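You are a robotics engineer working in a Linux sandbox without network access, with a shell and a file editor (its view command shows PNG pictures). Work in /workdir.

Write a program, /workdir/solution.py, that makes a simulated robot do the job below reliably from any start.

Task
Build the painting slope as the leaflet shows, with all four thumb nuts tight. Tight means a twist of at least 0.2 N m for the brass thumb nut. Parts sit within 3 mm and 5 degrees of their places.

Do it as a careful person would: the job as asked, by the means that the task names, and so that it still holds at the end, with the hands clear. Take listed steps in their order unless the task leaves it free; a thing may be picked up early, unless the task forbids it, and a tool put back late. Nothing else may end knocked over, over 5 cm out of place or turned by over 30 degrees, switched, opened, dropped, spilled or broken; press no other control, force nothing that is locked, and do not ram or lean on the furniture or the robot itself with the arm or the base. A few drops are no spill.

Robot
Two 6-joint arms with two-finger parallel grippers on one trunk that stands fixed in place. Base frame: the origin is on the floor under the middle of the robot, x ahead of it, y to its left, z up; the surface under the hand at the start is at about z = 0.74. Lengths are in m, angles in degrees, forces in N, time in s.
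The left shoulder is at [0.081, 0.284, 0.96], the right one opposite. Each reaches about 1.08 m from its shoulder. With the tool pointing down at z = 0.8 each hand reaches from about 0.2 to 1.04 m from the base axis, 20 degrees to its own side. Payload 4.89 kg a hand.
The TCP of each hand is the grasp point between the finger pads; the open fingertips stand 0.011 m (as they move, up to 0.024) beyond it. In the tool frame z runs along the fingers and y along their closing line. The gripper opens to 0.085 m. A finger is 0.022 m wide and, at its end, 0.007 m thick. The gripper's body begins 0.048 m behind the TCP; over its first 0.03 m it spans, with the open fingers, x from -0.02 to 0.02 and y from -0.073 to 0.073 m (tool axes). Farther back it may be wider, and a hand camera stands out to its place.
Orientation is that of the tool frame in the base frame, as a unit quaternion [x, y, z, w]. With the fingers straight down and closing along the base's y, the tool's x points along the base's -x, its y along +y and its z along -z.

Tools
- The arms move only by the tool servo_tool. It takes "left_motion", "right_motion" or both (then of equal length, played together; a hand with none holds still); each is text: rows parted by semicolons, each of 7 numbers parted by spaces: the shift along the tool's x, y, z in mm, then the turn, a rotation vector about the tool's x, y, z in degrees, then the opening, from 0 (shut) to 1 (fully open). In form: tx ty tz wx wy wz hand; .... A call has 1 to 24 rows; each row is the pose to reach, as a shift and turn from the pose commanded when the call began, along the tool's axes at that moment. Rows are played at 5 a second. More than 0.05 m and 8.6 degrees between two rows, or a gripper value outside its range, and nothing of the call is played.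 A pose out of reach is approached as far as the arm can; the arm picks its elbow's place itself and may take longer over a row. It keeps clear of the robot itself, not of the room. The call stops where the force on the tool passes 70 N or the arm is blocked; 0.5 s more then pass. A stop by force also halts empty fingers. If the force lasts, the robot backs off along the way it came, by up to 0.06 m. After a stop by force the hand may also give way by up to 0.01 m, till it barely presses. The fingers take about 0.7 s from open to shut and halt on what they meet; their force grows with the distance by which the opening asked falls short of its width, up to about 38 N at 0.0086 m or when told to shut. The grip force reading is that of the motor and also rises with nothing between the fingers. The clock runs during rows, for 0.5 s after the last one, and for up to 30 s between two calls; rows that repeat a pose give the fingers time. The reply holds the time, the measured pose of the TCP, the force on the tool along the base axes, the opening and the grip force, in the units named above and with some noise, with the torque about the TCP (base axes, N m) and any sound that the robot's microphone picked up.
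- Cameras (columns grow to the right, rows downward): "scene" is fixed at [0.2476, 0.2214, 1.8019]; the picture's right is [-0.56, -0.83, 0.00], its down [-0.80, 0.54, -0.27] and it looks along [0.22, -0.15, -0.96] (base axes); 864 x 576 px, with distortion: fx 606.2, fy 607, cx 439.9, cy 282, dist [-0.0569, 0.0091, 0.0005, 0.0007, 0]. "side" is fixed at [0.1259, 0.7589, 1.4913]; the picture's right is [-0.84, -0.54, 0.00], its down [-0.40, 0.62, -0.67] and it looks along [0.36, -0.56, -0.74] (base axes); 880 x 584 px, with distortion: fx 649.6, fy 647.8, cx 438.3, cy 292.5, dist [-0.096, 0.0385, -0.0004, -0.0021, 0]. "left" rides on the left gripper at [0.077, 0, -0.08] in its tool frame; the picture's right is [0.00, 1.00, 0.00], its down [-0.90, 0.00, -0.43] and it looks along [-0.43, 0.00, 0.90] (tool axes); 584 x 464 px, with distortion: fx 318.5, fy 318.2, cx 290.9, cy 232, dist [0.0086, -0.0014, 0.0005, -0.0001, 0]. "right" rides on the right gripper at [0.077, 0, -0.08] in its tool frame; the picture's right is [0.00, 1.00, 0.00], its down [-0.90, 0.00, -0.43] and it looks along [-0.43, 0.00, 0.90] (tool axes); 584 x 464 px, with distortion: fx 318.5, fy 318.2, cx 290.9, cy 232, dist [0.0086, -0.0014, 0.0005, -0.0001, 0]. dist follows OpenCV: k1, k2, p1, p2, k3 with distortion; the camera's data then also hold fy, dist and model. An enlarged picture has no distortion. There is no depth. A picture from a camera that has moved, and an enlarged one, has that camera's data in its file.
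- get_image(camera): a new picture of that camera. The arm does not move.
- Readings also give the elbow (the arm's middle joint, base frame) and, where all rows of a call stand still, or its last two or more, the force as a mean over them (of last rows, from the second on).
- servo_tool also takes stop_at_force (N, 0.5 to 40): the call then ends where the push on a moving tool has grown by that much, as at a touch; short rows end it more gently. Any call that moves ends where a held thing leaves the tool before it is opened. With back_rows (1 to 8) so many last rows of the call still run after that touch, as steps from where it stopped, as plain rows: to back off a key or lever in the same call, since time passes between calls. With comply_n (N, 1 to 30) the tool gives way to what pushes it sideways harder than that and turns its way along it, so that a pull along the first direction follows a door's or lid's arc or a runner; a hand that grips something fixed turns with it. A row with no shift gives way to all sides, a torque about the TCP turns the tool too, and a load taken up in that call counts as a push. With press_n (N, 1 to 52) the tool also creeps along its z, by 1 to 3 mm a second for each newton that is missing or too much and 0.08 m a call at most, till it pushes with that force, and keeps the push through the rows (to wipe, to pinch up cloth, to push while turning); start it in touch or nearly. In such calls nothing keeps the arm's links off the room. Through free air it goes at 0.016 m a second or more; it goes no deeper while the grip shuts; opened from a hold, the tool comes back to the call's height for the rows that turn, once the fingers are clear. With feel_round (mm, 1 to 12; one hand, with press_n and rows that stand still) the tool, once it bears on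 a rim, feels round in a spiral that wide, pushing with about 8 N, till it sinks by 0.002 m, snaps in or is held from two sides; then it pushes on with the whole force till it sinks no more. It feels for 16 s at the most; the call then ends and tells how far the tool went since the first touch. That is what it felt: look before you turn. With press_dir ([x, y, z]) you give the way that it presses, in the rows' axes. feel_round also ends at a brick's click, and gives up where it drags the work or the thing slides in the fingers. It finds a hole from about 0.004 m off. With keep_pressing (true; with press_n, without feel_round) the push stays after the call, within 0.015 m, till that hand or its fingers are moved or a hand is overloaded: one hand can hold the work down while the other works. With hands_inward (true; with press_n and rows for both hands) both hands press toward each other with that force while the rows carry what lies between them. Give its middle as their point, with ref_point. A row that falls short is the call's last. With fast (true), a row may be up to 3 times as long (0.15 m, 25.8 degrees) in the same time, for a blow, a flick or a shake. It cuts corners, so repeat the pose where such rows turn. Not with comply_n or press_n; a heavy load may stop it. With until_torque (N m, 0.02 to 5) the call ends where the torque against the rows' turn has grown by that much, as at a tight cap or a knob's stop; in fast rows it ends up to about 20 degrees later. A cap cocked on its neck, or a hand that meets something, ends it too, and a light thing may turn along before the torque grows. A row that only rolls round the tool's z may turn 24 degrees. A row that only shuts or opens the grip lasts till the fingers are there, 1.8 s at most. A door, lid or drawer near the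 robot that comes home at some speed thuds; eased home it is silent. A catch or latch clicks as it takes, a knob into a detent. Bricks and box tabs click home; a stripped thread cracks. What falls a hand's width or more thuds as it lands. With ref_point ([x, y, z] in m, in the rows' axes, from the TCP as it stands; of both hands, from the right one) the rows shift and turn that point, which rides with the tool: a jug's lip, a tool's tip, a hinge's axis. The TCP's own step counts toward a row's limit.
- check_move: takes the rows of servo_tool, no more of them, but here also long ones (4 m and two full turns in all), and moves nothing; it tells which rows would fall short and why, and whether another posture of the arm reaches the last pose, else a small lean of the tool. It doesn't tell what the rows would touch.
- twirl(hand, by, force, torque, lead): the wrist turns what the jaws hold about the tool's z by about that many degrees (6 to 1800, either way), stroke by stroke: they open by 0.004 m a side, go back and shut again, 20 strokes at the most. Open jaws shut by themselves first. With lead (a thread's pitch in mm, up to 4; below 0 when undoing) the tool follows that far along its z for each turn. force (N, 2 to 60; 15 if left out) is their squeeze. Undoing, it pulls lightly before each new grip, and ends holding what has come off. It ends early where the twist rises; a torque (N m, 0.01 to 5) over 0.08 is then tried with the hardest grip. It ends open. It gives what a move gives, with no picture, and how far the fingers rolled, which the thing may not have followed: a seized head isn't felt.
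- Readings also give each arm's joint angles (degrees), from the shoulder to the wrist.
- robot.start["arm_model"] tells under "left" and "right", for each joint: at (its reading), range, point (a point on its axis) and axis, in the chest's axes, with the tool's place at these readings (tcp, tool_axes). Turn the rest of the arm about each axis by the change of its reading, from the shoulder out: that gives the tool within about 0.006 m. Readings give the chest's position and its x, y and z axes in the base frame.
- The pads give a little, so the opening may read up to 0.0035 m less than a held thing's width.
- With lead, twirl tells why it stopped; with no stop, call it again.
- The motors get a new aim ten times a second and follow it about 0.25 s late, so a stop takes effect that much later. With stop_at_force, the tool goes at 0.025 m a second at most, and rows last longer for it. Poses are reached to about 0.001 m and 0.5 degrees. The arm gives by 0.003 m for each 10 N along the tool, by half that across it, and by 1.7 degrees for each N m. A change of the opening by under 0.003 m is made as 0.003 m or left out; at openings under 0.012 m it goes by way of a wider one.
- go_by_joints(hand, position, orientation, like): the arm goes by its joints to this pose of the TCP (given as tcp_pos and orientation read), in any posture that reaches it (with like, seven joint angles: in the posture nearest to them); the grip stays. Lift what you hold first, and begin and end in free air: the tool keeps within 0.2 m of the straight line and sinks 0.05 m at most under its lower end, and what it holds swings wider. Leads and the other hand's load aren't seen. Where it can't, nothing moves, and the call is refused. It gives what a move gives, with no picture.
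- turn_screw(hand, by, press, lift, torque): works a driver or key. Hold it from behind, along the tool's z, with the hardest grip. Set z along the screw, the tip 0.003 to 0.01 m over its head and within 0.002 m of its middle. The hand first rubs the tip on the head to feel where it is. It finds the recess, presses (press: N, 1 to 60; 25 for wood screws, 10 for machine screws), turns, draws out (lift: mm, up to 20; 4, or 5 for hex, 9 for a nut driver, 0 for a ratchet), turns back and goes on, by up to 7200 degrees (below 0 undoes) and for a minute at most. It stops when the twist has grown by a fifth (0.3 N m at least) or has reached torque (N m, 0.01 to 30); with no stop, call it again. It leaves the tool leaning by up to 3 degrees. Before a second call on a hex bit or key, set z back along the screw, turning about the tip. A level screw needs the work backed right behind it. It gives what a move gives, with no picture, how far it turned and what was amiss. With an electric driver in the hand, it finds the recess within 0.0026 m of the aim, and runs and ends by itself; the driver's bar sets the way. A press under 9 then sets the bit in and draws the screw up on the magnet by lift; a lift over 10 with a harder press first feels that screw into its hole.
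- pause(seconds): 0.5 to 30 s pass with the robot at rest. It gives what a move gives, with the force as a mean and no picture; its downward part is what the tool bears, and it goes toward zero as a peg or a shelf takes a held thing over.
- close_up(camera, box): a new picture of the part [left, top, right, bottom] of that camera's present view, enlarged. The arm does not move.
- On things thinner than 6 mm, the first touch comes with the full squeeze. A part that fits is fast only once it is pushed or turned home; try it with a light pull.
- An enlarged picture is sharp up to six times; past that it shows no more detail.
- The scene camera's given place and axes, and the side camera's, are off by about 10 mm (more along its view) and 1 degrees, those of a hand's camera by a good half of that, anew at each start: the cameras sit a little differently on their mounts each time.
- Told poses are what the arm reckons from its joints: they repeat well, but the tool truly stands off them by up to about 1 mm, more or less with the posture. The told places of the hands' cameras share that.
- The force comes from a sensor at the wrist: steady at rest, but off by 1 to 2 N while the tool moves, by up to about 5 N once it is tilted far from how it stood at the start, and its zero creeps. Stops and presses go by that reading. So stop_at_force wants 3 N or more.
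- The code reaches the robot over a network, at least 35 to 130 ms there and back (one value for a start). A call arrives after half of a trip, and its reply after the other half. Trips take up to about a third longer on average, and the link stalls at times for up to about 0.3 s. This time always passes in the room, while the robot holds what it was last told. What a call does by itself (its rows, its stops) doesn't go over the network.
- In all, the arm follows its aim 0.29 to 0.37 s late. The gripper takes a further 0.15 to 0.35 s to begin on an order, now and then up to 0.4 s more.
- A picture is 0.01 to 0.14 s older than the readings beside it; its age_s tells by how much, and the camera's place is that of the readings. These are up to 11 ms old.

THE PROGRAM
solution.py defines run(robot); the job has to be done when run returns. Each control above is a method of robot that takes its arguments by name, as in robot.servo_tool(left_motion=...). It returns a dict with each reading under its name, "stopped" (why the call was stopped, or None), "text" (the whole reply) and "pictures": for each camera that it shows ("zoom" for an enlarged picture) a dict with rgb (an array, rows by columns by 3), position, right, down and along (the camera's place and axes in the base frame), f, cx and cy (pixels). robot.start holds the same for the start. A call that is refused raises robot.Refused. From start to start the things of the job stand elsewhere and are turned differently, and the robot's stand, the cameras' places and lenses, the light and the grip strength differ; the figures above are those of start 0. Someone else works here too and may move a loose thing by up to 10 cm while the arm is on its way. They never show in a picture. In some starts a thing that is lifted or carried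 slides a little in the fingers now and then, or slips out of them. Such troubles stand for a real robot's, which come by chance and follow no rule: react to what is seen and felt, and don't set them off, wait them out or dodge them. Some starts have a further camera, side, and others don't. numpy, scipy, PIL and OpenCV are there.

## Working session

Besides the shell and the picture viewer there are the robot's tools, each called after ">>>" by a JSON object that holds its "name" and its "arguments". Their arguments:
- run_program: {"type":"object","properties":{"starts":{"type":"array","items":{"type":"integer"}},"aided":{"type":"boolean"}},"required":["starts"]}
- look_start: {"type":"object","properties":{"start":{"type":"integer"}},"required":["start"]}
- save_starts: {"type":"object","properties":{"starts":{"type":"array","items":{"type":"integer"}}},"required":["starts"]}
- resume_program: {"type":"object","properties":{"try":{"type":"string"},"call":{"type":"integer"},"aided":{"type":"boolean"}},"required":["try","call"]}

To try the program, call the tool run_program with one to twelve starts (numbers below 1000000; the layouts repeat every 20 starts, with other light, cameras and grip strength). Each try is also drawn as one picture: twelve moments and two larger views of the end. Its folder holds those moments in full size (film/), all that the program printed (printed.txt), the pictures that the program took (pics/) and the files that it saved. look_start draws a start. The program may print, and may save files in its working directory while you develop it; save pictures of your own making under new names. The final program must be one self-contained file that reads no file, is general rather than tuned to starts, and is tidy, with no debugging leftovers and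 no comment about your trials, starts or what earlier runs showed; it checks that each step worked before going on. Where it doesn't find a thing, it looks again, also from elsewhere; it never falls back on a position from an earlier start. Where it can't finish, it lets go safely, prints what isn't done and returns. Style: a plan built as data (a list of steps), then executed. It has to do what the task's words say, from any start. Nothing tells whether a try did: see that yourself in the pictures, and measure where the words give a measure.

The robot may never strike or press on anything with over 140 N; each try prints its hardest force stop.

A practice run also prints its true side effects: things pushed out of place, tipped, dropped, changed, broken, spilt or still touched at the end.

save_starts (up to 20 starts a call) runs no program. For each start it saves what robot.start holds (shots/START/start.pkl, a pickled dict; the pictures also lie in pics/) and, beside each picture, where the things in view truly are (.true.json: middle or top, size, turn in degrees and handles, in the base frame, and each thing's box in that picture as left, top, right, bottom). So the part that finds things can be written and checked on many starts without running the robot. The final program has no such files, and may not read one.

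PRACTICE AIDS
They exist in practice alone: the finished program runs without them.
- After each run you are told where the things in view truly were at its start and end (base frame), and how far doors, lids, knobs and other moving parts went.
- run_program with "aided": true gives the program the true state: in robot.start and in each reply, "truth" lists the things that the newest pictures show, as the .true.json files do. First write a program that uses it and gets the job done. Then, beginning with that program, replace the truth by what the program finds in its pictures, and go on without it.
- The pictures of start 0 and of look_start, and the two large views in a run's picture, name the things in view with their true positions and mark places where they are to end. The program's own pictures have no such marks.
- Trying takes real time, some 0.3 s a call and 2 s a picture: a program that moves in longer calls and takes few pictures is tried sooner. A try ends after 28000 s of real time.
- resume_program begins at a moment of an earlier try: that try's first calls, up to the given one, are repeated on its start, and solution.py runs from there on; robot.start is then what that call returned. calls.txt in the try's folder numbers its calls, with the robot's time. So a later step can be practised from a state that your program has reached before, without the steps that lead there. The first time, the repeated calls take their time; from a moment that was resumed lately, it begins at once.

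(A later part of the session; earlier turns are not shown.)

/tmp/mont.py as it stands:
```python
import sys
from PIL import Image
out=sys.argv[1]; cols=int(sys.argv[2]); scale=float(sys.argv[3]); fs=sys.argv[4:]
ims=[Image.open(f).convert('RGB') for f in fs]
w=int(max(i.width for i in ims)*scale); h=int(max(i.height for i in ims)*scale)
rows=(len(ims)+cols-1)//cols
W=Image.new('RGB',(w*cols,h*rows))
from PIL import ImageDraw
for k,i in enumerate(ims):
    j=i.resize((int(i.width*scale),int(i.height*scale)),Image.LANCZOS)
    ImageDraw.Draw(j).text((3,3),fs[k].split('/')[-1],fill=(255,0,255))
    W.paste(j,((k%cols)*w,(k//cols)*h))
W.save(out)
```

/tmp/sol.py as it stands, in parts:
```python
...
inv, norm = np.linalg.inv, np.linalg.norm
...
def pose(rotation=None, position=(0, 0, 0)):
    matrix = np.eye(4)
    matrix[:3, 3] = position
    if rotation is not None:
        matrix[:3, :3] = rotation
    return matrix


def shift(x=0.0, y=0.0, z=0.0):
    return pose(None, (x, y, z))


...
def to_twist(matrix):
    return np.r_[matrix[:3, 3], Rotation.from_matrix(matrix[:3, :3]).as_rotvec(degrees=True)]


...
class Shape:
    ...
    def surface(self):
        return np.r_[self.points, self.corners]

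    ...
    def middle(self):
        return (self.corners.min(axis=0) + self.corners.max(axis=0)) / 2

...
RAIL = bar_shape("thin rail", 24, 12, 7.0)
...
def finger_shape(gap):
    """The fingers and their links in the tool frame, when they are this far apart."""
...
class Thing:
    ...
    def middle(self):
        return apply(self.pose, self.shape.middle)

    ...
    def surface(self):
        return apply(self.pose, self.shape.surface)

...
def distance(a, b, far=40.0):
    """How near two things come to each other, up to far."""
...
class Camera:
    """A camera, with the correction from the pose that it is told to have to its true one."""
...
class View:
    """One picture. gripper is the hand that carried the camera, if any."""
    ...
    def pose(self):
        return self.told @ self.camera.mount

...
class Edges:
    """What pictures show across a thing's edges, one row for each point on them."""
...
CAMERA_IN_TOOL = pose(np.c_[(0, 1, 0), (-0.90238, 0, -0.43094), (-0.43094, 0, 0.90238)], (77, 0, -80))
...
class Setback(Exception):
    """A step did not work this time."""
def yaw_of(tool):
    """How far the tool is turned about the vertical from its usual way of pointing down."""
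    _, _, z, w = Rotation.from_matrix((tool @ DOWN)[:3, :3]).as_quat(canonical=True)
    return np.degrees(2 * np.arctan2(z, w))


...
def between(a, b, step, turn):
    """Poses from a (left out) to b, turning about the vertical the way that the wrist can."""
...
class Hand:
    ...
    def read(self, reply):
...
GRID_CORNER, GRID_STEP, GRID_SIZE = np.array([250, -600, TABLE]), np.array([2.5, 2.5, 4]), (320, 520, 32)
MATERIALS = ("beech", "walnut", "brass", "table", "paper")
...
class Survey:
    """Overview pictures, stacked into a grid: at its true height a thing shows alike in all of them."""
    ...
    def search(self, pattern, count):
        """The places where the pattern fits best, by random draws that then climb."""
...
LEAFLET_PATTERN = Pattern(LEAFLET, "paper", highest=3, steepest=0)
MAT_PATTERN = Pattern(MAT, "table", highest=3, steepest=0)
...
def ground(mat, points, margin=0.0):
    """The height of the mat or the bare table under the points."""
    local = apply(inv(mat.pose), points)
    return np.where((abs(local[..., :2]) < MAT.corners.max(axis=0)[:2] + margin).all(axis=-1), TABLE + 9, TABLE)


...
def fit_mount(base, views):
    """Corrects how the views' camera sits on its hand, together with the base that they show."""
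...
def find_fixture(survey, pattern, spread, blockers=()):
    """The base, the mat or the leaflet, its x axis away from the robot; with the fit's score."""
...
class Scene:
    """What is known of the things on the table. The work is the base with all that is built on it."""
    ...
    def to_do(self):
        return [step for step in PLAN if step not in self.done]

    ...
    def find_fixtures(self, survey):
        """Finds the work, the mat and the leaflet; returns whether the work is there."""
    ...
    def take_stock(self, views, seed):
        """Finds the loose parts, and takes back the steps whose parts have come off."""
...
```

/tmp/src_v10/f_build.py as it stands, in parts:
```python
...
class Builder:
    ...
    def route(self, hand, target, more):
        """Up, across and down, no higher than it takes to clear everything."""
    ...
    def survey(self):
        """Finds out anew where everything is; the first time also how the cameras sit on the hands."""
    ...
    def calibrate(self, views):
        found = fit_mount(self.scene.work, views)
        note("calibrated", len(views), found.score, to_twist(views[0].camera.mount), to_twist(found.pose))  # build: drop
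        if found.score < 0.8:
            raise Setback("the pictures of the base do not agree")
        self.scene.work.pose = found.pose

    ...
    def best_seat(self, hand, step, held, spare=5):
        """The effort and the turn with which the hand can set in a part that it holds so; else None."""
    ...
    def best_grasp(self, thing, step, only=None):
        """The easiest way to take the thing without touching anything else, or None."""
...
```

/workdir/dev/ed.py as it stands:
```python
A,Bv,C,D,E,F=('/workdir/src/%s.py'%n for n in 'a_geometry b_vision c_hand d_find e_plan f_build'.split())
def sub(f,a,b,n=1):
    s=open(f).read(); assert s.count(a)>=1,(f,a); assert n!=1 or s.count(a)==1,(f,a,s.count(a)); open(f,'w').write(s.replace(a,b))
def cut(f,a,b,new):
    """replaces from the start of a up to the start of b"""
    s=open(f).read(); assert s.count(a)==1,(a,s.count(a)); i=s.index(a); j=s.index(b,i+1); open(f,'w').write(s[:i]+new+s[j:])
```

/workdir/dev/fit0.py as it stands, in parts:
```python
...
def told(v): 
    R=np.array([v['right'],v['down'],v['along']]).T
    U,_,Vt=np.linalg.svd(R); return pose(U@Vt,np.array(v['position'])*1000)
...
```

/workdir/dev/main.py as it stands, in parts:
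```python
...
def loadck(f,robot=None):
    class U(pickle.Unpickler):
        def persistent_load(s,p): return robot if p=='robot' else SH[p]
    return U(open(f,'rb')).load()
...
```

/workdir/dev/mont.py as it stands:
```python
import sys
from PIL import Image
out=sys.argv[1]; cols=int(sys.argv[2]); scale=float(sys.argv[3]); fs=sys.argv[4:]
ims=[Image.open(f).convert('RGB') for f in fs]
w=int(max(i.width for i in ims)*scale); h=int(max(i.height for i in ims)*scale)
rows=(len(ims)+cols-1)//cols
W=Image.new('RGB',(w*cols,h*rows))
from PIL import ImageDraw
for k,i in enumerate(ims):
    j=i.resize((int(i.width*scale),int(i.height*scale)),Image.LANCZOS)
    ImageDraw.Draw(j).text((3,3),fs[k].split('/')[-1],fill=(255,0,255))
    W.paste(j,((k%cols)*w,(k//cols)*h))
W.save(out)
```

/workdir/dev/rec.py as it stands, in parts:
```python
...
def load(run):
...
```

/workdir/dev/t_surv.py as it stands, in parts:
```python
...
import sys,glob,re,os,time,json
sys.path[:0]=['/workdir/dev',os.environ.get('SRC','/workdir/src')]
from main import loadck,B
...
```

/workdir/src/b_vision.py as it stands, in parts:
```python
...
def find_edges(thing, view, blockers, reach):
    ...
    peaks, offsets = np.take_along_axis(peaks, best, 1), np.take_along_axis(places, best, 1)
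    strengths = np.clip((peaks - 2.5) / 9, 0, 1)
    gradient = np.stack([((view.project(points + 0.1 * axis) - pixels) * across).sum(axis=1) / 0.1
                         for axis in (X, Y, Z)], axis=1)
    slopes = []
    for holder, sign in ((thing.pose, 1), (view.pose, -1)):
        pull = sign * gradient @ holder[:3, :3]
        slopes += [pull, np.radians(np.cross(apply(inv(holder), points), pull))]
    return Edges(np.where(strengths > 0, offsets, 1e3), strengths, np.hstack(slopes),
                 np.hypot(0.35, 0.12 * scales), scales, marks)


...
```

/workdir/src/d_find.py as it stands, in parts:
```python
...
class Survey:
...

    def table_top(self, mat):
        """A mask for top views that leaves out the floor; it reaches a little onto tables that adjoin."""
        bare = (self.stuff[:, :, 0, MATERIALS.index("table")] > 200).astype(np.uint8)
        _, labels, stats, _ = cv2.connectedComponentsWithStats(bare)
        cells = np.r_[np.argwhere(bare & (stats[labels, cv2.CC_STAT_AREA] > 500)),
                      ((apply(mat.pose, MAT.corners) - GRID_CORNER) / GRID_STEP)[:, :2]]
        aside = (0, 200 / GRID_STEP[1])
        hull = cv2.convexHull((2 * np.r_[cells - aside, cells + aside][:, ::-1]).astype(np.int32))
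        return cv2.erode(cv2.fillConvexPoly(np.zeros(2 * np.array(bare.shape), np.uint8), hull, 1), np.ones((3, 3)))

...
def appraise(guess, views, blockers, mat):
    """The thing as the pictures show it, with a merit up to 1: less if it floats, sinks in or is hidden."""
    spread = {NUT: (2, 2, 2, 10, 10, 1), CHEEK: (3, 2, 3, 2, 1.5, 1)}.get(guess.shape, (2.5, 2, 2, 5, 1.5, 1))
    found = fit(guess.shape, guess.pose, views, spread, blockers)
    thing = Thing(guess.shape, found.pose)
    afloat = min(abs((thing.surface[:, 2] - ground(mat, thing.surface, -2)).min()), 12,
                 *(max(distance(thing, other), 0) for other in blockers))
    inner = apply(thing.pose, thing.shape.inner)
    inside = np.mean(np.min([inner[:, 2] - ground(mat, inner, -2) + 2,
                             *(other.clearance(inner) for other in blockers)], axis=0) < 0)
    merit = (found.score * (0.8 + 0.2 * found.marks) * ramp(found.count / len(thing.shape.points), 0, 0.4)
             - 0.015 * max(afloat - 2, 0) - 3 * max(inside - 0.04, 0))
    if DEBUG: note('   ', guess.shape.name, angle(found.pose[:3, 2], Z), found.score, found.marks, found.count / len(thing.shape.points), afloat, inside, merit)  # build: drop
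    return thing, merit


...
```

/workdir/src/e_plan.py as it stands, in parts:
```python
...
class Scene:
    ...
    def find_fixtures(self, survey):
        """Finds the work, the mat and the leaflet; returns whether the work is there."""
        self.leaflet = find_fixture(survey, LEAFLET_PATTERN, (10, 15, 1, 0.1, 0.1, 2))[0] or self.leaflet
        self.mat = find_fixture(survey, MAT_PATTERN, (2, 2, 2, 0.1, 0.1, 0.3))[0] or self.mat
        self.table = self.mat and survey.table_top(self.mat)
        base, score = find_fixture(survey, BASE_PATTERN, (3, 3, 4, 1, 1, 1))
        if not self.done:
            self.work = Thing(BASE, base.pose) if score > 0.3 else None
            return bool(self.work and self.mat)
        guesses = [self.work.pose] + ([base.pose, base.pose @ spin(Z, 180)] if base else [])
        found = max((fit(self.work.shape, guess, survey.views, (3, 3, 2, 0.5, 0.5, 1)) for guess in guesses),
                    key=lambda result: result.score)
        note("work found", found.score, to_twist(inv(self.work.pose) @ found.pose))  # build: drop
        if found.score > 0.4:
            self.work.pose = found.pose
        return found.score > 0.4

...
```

```bash
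cd /workdir; cat > /tmp/e.py <<'E'
import sys; sys.path[:0]=['/workdir/dev']
from ed import *
sub(Bv,'''    return Edges(np.where(strengths > 0, offsets, 1e3), strengths, np.hstack(slopes),
                 np.hypot(0.35, 0.12 * scales), scales, marks)
''','''    glare = profile[:, abs(steps) < 2.1, 1] > 250       # white spreads over an edge, or swallows it
    telling = ~glare.all(axis=1) | (strengths[:, 0] > 0.5)
    columns = (np.where(strengths > 0, offsets, 1e3), strengths, np.hstack(slopes),
               np.hypot(np.where(glare.any(axis=1), 0.6, 0.35), 0.12 * scales), scales, marks)
    return Edges(*(column[telling] for column in columns)) if telling.any() else None
''')
sub(D,'''    def table_top(self''','''    def confine(self, material, low, high):
        """Forgets the material outside a rectangle of the table."""
        (near, right), (far, left) = (([low, high] - GRID_CORNER[:2]) / GRID_STEP[:2]).astype(int).clip(0)
        layer = self.stuff[..., MATERIALS.index(material)]
        layer[:near] = layer[far:] = layer[:, :right] = layer[:, left:] = 0

    def table_top(self''')
sub(E,'''        self.leaflet = find_fixture(survey, LEAFLET_PATTERN, (10, 15, 1, 0.1, 0.1, 2))[0] or self.leaflet
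        self.mat = find_fixture(survey, MAT_PATTERN, (2, 2, 2, 0.1, 0.1, 0.3))[0] or self.mat
        self.table = self.mat and survey.table_top(self.mat)
''','''        self.mat = find_fixture(survey, MAT_PATTERN, (2, 2, 2, 0.1, 0.1, 0.3))[0] or self.mat
        if not self.mat:
            return False
        self.table, behind_mat = survey.table_top(self.mat), self.mat.pose[:2, 3] + [(120, -390), (600, 390)]
        survey.confine("paper", *behind_mat)             # in glare, a bare table looks like paper too
        self.leaflet = find_fixture(survey, LEAFLET_PATTERN, (10, 15, 1, 0.1, 0.1, 2))[0] or self.leaflet
''')
sub(E,'''            return bool(self.work and self.mat)''','''            return bool(self.work)''')
sub(F,'''        if found.score < 0.8:
            raise Setback("the pictures''','''        if found.score < 0.9 - 0.05 * min(self.surveys, 5):       # a poor camera never does better
            raise Setback("the pictures''')
E
python /tmp/e.py; cat > /tmp/t_414.py <<'E'
import sys,time,json; sys.path[:0]=['/workdir/dev','/workdir/src']
from main import *
from f_build import *
import rec
log=rec.load('runs/035_start414'); cams={c:Camera(c) for c in('left','right')}
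def V(q):
    v=View(cams[q['cam']],q); v.gripper=Thing(finger_shape(85),v.told@inv(CAMERA_IN_TOOL)); return v
vs=[V(q) for q in log[:32]]; s=Scene()
print(s.find_fixtures(Survey(vs[:8],1)), s.leaflet.middle, s.mat.pose[:3,3], s.work.pose[:3,3])
for views in (vs[4:16],vs[:4]+vs[24:32]):
    f=fit_mount(s.work,views); s.work.pose=f.pose; print(f.score,to_twist(views[0].camera.mount),to_twist(f.pose))
for seed,over in ((1,vs[:8]),(2,vs[16:24])):
  print(s.find_fixtures(Survey(over,seed)), s.leaflet.middle, s.mat.pose[:3,3], s.work.pose[:3,3])
  for rv in (vs[24:32],vs[8:16]):
    s.loose=[]; s.take_stock(over+rv,seed); print('complete',s.complete)
E
python /tmp/t_414.py | cut -c1-100; cat dev/t_surv.py | head -30; grep -h calibrated runs/03[045]*/out.txt | awk '{print $3}' | sort | uniq -c
```

```text
True [942.54 -18.04 876.82] [612.57 105.53 750.06] [666.51 100.72 769.62]
0.9467593156336621 [-0.3  -8.01  0.17 -0.16 -0.21  0.45] [660.37  98.74 768.18  -0.1   -0.1    0.29]
0.8806363137933091 [-5.17  5.66  8.61  0.35  0.76 -0.14] [659.03  99.58 767.78   0.2   -0.08   0.32]
True [938.22 -17.16 876.22] [606.32 105.26 748.26] [660.31  98.73 767.98]
  loose cheek [645.17 -75.4  792.51] 0.23 0.25
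  loose cheek [ 645.46 -129.9   793.47] 0.35 0.19
  loose slat [634.27 360.53 753.75] 6.45 -179.72
  loose slat [633.41 311.8  753.62] 5.16 -179.79
  loose slat [633.64 458.64 753.73] 4.06 0.36
  loose slat [634.07 409.7  753.53] 5.59 0.33
  loose slat [634.51 262.16 753.82] 3.2 -179.69
  loose thin rail [455.67  98.5  754.25] 1.54 90.28
  loose tie bar [ 645.87 -180.19  761.27] 0.6 -179.68
  loose thick ledge [509.18  98.69 760.94] 0.18 90.3
  loose nut [ 483.7  -107.66  757.16] 7.81 68.94
  loose nut [ 496.36 -235.43  757.17] 1.9 -103.18
  loose nut [ 691.25 -254.35  755.7 ] 10.09 120.06
  loose nut [ 613.78 -229.65  757.74] 3.47 -0.31
complete True
  loose cheek [646.08 -76.5  794.17] 0.6 0.4
  loose cheek [ 645.76 -130.47  795.31] 0.76 0.35
  loose slat [634.08 360.04 754.18] 0.26 0.28
  loose slat [634.33 310.84 754.32] 0.21 0.28
  loose slat [633.82 409.17 754.02] 0.18 0.29
  loose slat [633.55 458.28 753.94] 0.31 0.34
  loose slat [634.48 261.83 754.46] 0.17 0.3
  loose thick ledge [510.08  97.86 762.02] 0.46 -89.72
  loose thin rail [456.99  97.74 755.41] 0.47 90.3
  loose tie bar [ 645.9  -180.18  761.3 ] 0.59 -179.68
  loose nut [ 497.14 -236.03  758.9 ] 3.0 -0.01
  loose nut [ 484.65 -107.67  758.52] 5.72 -133.33
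  loose nut [ 691.54 -253.05  759.31] 1.4 -0.01
  loose nut [ 614.18 -230.    759.74] 4.58 47.82
complete True
True [940.32 -17.13 874.93] [606.35 105.12 748.24] [660.25  98.73 768.5 ]
  loose cheek [645.05 -75.37 792.6 ] 0.29 0.26
  loose cheek [ 645.5  -130.18  793.54] 0.34 0.2
  loose slat [633.84 408.83 753.89] 0.12 0.32
  loose slat [634.07 359.66 754.1 ] 1.11 0.32
  loose slat [633.27 311.74 753.71] 5.18 -179.62
  loose slat [633.42 458.3  754.23] 5.13 0.39
  loose slat [ 603.43 -290.93  838.54] 81.47 0.35
  loose tie bar [ 645.95 -180.5   761.07] 1.32 -179.69
  loose thin rail [455.66  98.51 754.22] 1.53 90.28
  loose thick ledge [509.18  98.69 760.95] 0.19 -89.7
  loose nut [ 496.31 -235.91  756.69] 0.9 -0.0
  loose nut [ 691.37 -253.38  756.23] 5.17 0.11
  loose nut [ 614.14 -231.32  755.63] 6.43 0.05
  loose nut [ 482.86 -106.8   756.16] 4.17 -94.34
complete True
  loose cheek [646.08 -76.5  794.18] 0.6 0.4
  loose cheek [ 645.73 -130.44  795.12] 0.45 0.36
  loose slat [633.64 408.84 754.49] 0.16 0.33
  loose slat [634.07 359.65 754.18] 1.08 0.32
  loose slat [633.39 457.94 754.36] 0.35 0.4
  loose slat [634.33 310.84 754.31] 0.21 0.28
  loose slat [634.5  261.81 754.5 ] 0.12 0.32
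  loose thick ledge [510.08  97.86 762.02] 0.46 -89.72
  loose tie bar [ 645.99 -180.5   761.04] 1.31 -179.7
  loose thin rail [457.    97.75 755.44] 0.46 90.3
  loose nut [ 497.05 -236.24  758.62] 2.79 -0.01
  loose nut [ 614.23 -231.22  758.63] 3.64 168.13
  loose nut [ 484.57 -108.68  756.08] 4.8 -144.39
  loose nut [ 691.91 -253.75  757.8 ] 11.93 -178.86
complete True
# replays the surveys of runs offline: t_surv.py 022 [start [call]]
import sys,glob,re,os,time,json
sys.path[:0]=['/workdir/dev',os.environ.get('SRC','/workdir/src')]
from main import loadck,B
import d_find,e_plan
from f_build import *
from rec import load
from draw import mk
NAMES={'beech slat':SLAT,'thin rail':RAIL,'thick ledge':LEDGE}
def shape_of(n):
    for k,s in(('slat',SLAT),('rail',RAIL),('ledge',LEDGE),('tie',TIE),('nut',NUT),('cheek',CHEEK)):
        if k in n and 'holder' not in n and 'rack' not in n: return s
def surveys(d):
    H=[(int(re.findall(r'call (\d+)',l)[0]),'lost' in l) for l in open(d+'/out.txt') if l.startswith('==')]
    return [(a,b) for (a,la),(b,lb) in zip(H,H[1:]) if la and not lb and (a>0)!=bool(os.environ.get('FIRST'))]
def setup(d,a,b,L):
    b0=loadck(d+'/ck%d.pkl'%a)[0]; b1=loadck(d+'/ck%d.pkl'%b)[0]; sc=b0.scene
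    if a==0: sc=b1.scene; sc.loose=[]
    sc.work.pose,sc.mat,sc.leaflet=b1.scene.work.pose,b1.scene.mat,b1.scene.leaflet
    cams={h.side:h.camera for h in b1.hands}; Q=[q for q in L if a<q['n']<=b and q['gap']>80]
    T={}
    for q in Q:
        for t in q['truth'] or []:
            if shape_of(t['name']) and 'centre' in t: T[t['name'],tuple(t['centre'])]=t
    if a==0: Q=Q[:8]+[q for q in Q[8:] if q['cam']==Q[-1]['cam']]
    V=[mk(cams[q['cam']],q) for q in Q]
    if hasattr(Survey,'table_top'): sc.table=Survey(V[:8],0).table_top(sc.mat)
    return sc,V,list(T.values()),b1.surveys
def judge(sc,T):
    seats=[Thing(s.shape,sc.seat(s)) for s in sc.done]; out=''; used=[]
      1 0.72
      1 0.74
      3 0.9
      2 0.91
      7 0.92
     11 0.93
     13 0.94
      9 0.95
```

```bash
cd /workdir; cat > /tmp/e.py <<'E'
import sys; sys.path[:0]=['/workdir/dev']
from ed import *
sub(D,'''    afloat = min(abs((thing.surface[:, 2] - ground(mat, thing.surface, -2)).min()), 12,
                 *(max(distance(thing, other), 0) for other in blockers))''','''    afloat = min(abs((thing.surface[:, 2] - ground(mat, thing.surface, -2)).min()),
                 *(max(distance(thing, other), 0) for other in blockers))''')
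sub(D,'''             - 0.015 * max(afloat - 2, 0) - 3 * max(inside - 0.04, 0))''','''             - np.interp(afloat, (2, 12, 25, 40), (0, 0.15, 0.15, 0.35)) - 3 * max(inside - 0.04, 0))''')
E
python /tmp/e.py; awk '/== 8 thin rail/{f=1} f' runs/035_start412/out.txt | grep -v "stays" | cut -c1-150 | head -14; n=$(awk '/== 8 thin rail/{print $6; exit}' runs/035_start412/out.txt); sed -n "$((n+1)),$((n+16))p" runs/035_start412/calls.log | cut -c1-250; python - <<'E'
import sys,glob; sys.path[:0]=['/workdir/dev','/workdir/src']
import rec,os,re
n=int(re.search(r'== 8 thin rail call (\d+)',open('/workdir/runs/035_start412/out.txt').read()).group(1))
L=[q for q in rec.load('/workdir/runs/035_start412') if q['n']>n][:12]
os.system('python /workdir/dev/mont.py /tmp/m.png 4 0.6 '+' '.join('/workdir/runs/035_start412/'+q['file'] for q in L))
E
```

```text
== 8 thin rail call 398  real 766 cpu 94
inspected left thin rail 0.91 [410.37  -2.69 755.76] [0.17 0.02 0.47] 1.05
grasp left 460.05 True 36 [ 10.    -0.    24.65   0.     0.   180.  ] -89.56 1.05
again 0.88 0.8 [-0.03  0.02 -0.06 -0.15  0.03 -0.03]
gap 23.9 24 [-0.58  1.11  0.89]
way out 0
held 0.91 0.81 [-1.25 -0.33 -0.97  0.18  0.55 -0.02] 23.9 74
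thin rail: the left arm was stopped: stopped in row 18 (left hand): the held thing left the tool; the commanded pose is now the measured one
== 8 thin rail call 411 lost real 788 cpu 96
work found 0.85 [ 0.19  0.23 -0.39 -0.22  0.03  0.02]
  loose thick ledge [463.01  -2.25 761.02] 0.58 90.62
  loose nut [ 655.86 -336.26  756.63] 1.76 22.01
  loose nut [ 581.07 -335.88  756.51] 1.4 -0.0
  loose nut [ 451.36 -337.85  755.51] 2.61 -0.06
399 769s(1.9) servo_tool ['left'] {} p[479.7, 27.5, 906.2] F[0.0, 1.0, 0.0] T[-0.16, -0.01, 0.01] g85.3/0N 
400 770s(0.7) get_image [] {'camera': 'left'} 
401 771s(0.9) servo_tool ['left'] {} p[339.6, 26.2, 906.7] F[-0.1, 1.1, 0.2] T[-0.16, -0.03, 0.0] g85.3/0N 
402 771s(0.7) get_image [] {'camera': 'left'} 
403 773s(1.4) servo_tool ['left'] {} p[410.8, 6.8, 890.2] F[-0.2, 1.2, -0.2] T[-0.19, -0.05, 0.04] g35.6/0N 
404 775s(1.6) servo_tool ['left'] {'stop_at_force': np.float64(4.0)} p[411.2, 6.6, 815.2] F[0.3, 1.2, 0.1] T[-0.19, 0.01, 0.03] g35.6/0N 
405 775s(0.7) get_image [] {'camera': 'left'} 
406 776s(0.7) servo_tool ['left'] {'stop_at_force': np.float64(4.007713952259093)} p[410.2, 6.6, 802.0] F[-0.7, 1.4, -0.3] T[-0.23, -0.1, 0.01] g35.6/0N 
407 777s(0.8) servo_tool ['left'] {'stop_at_force': 5} p[410.4, 6.5, 780.1] F[-0.5, 1.2, 0.2] T[-0.17, -0.08, 0.02] g35.6/0N 
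408 779s(1.9) servo_tool ['left'] {} p[410.4, 6.5, 780.3] F[-0.3, 0.7, 1.0] T[-0.24, -0.04, 0.02] g23.9/22N 
409 781s(2.1) servo_tool ['left'] {'stop_at_force': 4.5} p[410.3, 6.7, 805.1] F[0.0, 1.0, -0.7] T[-0.17, 0.0, 0.01] g23.9/23N 
410 782s(0.8) get_image [] {'camera': 'left'} 
411 788s(6.0) servo_tool ['left'] {'stop_at_force': np.float64(4.034964249232992)} p[526.6, 19.4, 873.5] F[0.5, 1.0, -0.3] T[-0.15, 0.04, -0.01] g0.0/19N STOP stopped in row 18 (left hand): the held thing left the tool; the commanded pose is now the 
412 789s(1.3) pause [] {'seconds': 0.5} heard: thud
413 790s(0.6) pause [] {'seconds': 0.5} 
414 791s(0.8) servo_tool ['left'] {} p[526.6, 19.4, 873.6] F[0.2, 1.2, 0.0] T[-0.18, -0.01, -0.01] g8.1/0N 
```

View /tmp/m.png

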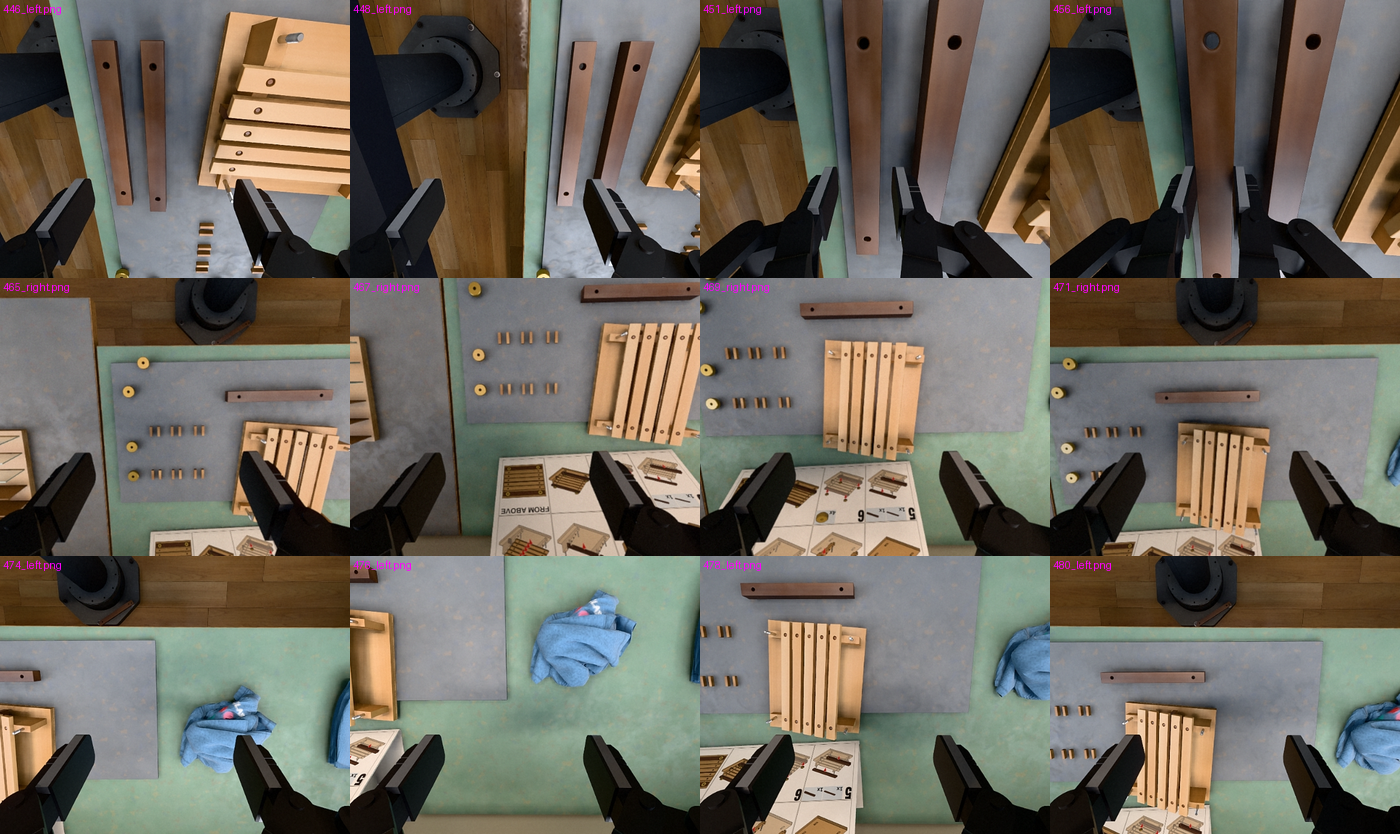

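```bash
cd /workdir; cat > dev/t_slips.py <<'E'
import sys,glob,re; sys.path[:0]=['/workdir/dev','/workdir/src']
from main import *
from f_build import *
for d in sorted(sum((glob.glob('/workdir/runs/%s_*'%r) for r in sys.argv[1:]),[])):
    cks=sorted(int(f.split('ck')[-1][:-4]) for f in glob.glob(d+'/ck*.pkl'))
    for l in open(d+'/calls.log'):
        if 'left the tool' in l:
            n=int(l.split()[0]); p=np.array(eval(re.search(r' p(\[.*?\])',l).group(1)))
            after=[c for c in cks if c>=n][:2]
            if len(after)<2: continue
            b0,b1=(loadck(d+'/ck%d.pkl'%c)[0] for c in after)
            step=b0.scene.to_do()[0]; hand=b0.working
            new=[t for t in b1.scene.loose if t.shape is step.shape and all(norm(t.middle-o.middle)>8 for o in b0.scene.loose)]
            print(d[-12:],step.name,re.search(r'row \d+',l).group(0),p.round(),'yaw %d'%yaw_of(hand.pose),'work',b0.scene.work.pose[:2,3].round(),'->',[((t.middle-p)[:2].round().tolist(),round(t.middle[2])) for t in new])
E
python dev/t_slips.py 022 024 025 028 030 034 035 2>&1 | cut -c1-170
```

```text
022_start111 cheek 2 row 4 [ 721. -119.  848.] yaw 0 work [716. 104.] -> [([-21.0, -6.0], 793)]
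022_start111 slat 2 row 1 [794. 366. 829.] yaw -3 work [715. 104.] -> [([10.0, -2.0], 753)]
022_start111 thumb nut 1 row 9 [ 569. -173.  843.] yaw 12 work [715. 104.] -> [([-0.0, 13.0], 757)]
022_start111 thumb nut 1 row 2 [ 577. -140.  839.] yaw 5 work [715. 104.] -> [([-4.0, -10.0], 756)]
022_start111 thumb nut 2 row 2 [ 574. -144.  834.] yaw 0 work [715. 104.] -> [([1.0, -7.0], 757)]
022_start119 slat 4 row 8 [651. 305. 879.] yaw 34 work [720. 100.] -> [([-5.0, 38.0], 759)]
022_start119 thumb nut 4 row 3 [ 774. -206.  803.] yaw 0 work [721.  98.] -> [([1.0, -5.0], 754)]
022_start119 thumb nut 4 row 9 [543.  73. 842.] yaw 6 work [721.  99.] -> [([-10.0, -3.0], 757)]
Traceback (most recent call last):
  File "/workdir/dev/t_slips.py", line 6, in <module>
    for l in open(d+'/calls.log'):
             ~~~~^^^^^^^^^^^^^^^^
FileNotFoundError: [Errno 2] No such file or directory: '/workdir/runs/024_start202/calls.log'
```

```bash
cd /workdir; python dev/t_slips.py 025 026 028 030 034 035 2>&1 | cut -c1-170; sed -n '/def route/,/def park/p' src/f_build.py | head -5
```

```text
028_start300 cheek 1 row 1 [569. -70. 847.] yaw 0 work [565. 105.] -> [([-19.0, -1.0], 793)]
028_start300 slat 1 row 2 [451. 488. 804.] yaw -9 work [566. 105.] -> [([10.0, -1.0], 755)]
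028_start316 slat 4 row 10 [678. 228. 878.] yaw -50 work [750. 137.] -> [([28.0, -644.0], 819)]
030_start321 slat 1 row 12 [672. 240. 863.] yaw 17 work [706.  96.] -> [([12.0, -6.0], 753)]
030_start321 slat 5 row 5 [628. 203. 878.] yaw 10 work [706.  96.] -> [([4.0, 9.0], 767)]
030_start326 slat 1 row 7 [533. 200. 859.] yaw 3 work [571.  -2.] -> [([7.0, -15.0], 760)]
030_start333 slat 1 row 10 [638. -53. 874.] yaw 16 work [660. -56.] -> [([14.0, -15.0], 810)]
030_start333 slat 3 row 2 [582. 310. 845.] yaw 13 work [660. -56.] -> [([10.0, 4.0], 754)]
030_start333 slat 3 row 2 [581. 118. 864.] yaw 0 work [660. -56.] -> [([11.0, 0.0], 754)]
030_start335 slat 2 row 23 [623. 114. 865.] yaw -90 work [619.  62.] -> [([10.0, -0.0], 811)]
030_start338 thumb nut 1 row 21 [ 555. -219.  859.] yaw 29 work [664. -45.] -> [([-4.0, -10.0], 756)]
034_start404 thumb nut 3 row 1 [ 572. -394.  822.] yaw 0 work [615. -45.] -> [([-2.0, -2.0], 757)]
034_start408 thumb nut 1 row 2 [ 454. -220.  835.] yaw 1 work [614. 105.] -> [([-3.0, -8.0], 757)]
035_start411 thumb nut 4 row 2 [529.  61. 836.] yaw 2 work [711. 104.] -> [([-10.0, 2.0], 757)]
035_start412 slat 3 row 1 [575. 309. 822.] yaw 0 work [650.  24.] -> [([10.0, 0.0], 753)]
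035_start412 slat 4 row 4 [554. 285. 893.] yaw 0 work [650.  24.] -> [([32.0, 11.0], 754)]
035_start412 thin rail row 18 [527.  19. 874.] yaw -4 work [650.  24.] -> [([-73.0, -38.0], 856)]
035_start413 thick ledge row 2 [464. -55. 810.] yaw 89 work [659. -57.] -> [([-0.0, 9.0], 761)]
035_start413 thumb nut 1 row 4 [ 476. -280.  844.] yaw 13 work [659. -57.] -> [([-2.0, -13.0], 756)]
035_start418 thick ledge row 4 [516. -54. 865.] yaw 89 work [665. -45.] -> [([-10.0, 9.0], 761)]
035_start419 thumb nut 2 row 3 [ 588. -198.  839.] yaw -5 work [723.  97.] -> [([4.0, -10.0], 756)]
035_start419 thumb nut 4 row 7 [ 582. -115.  833.] yaw 0 work [723.  97.] -> [([3.0, -9.0], 761)]
035_start419 thumb nut 4 row 3 [ 572. -122.  803.] yaw -17 work [722.  97.] -> [([14.0, -2.0], 760)]
    def route(self, hand, target, more):
        """Up, across and down, no higher than it takes to clear everything."""
        for height in np.arange(min(hand.aim[2, 3], target[2, 3]), 1250, 15):
            start, end = (shift(z=max(height - tool[2, 3], 0)) @ tool for tool in (hand.aim, target))
            middle = (start[:3, 3] + end[:3, 3]) / 2
```

```bash
cd /workdir; cat > /tmp/t_r.py <<'E'
import sys,time; sys.path[:0]=['/workdir/dev','/workdir/src']
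from main import *
from f_build import *
b,lost,n=loadck('runs/035_start412/ck398.pkl')
scene=b.scene; step=scene.to_do()[0]; thing=next(t for t in scene.loose if t.shape is RAIL)
g=b.best_grasp(thing,step); hand=g.hand; tool=thing.pose@g.hold.tool
hand.aim=hand.pose=shift(z=25)@tool; hand.load=Thing(RAIL,inv(g.hold.tool)); hand.gap=24; scene.loose.remove(thing)
seat=step.seat@b.best_seat(hand,step,hand.load.pose)[1]
target=scene.work.pose@seat@shift(z=step.entry+25)@inv(hand.load.pose)
print(hand.side,hand.aim[:3,3],target[:3,3],yaw_of(target), scene.mat.pose[:3,3])
r=b.route(hand,target,())
poses=[hand.aim]
for t in (*r,target): poses+=between(poses[-1],t,40,7)
for k,p in enumerate(poses): print(k,p[:3,3].round(),round(yaw_of(p)),end=' | ')
E
python /tmp/t_r.py; grep -h "^411 " runs/035_start412/calls.log; sed -n 409,412p runs/035_start412/calls.txt
```

```text
left [410.51   7.43 804.88] [647.86 105.95 899.42] -4.531115620937054 [559.76   2.98 746.74]
0 [411.   7. 805.] -89 | 1 [411.   7. 835.] -89 | 2 [440.   5. 846.] -89 | 3 [470.   2. 856.] -89 | 4 [500.   0. 867.] -89 | 5 [500.   0. 867.] -83 | 6 [500.   0. 867.] -76 | 7 [500.   0. 867.] -70 | 8 [500.   0. 867.] -63 | 9 [500.   0. 867.] -57 | 10 [500.   0. 867.] -50 | 11 [500.   0. 867.] -44 | 12 [500.   0. 867.] -37 | 13 [500.   0. 867.] -31 | 14 [500.   0. 867.] -24 | 15 [500.   0. 867.] -18 | 16 [500.   0. 867.] -11 | 17 [500.   0. 867.] -5 | 18 [530.  21. 874.] -5 | 19 [559.  42. 880.] -5 | 20 [589.  64. 887.] -5 | 21 [618.  85. 893.] -5 | 22 [648. 106. 899.] -5 | 23 [648. 106. 899.] -5 | 411 788s(6.0) servo_tool ['left'] {'stop_at_force': np.float64(4.034964249232992)} p[526.6, 19.4, 873.5] F[0.5, 1.0, -0.3] T[-0.15, 0.04, -0.01] g0.0/19N STOP stopped in row 18 (left hand): the held thing left the tool; the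 commanded pose is now the measured one 
409 881.3 s servo_tool
410 881.4 s get_image
411 891.1 s servo_tool
412 892.2 s pause
```

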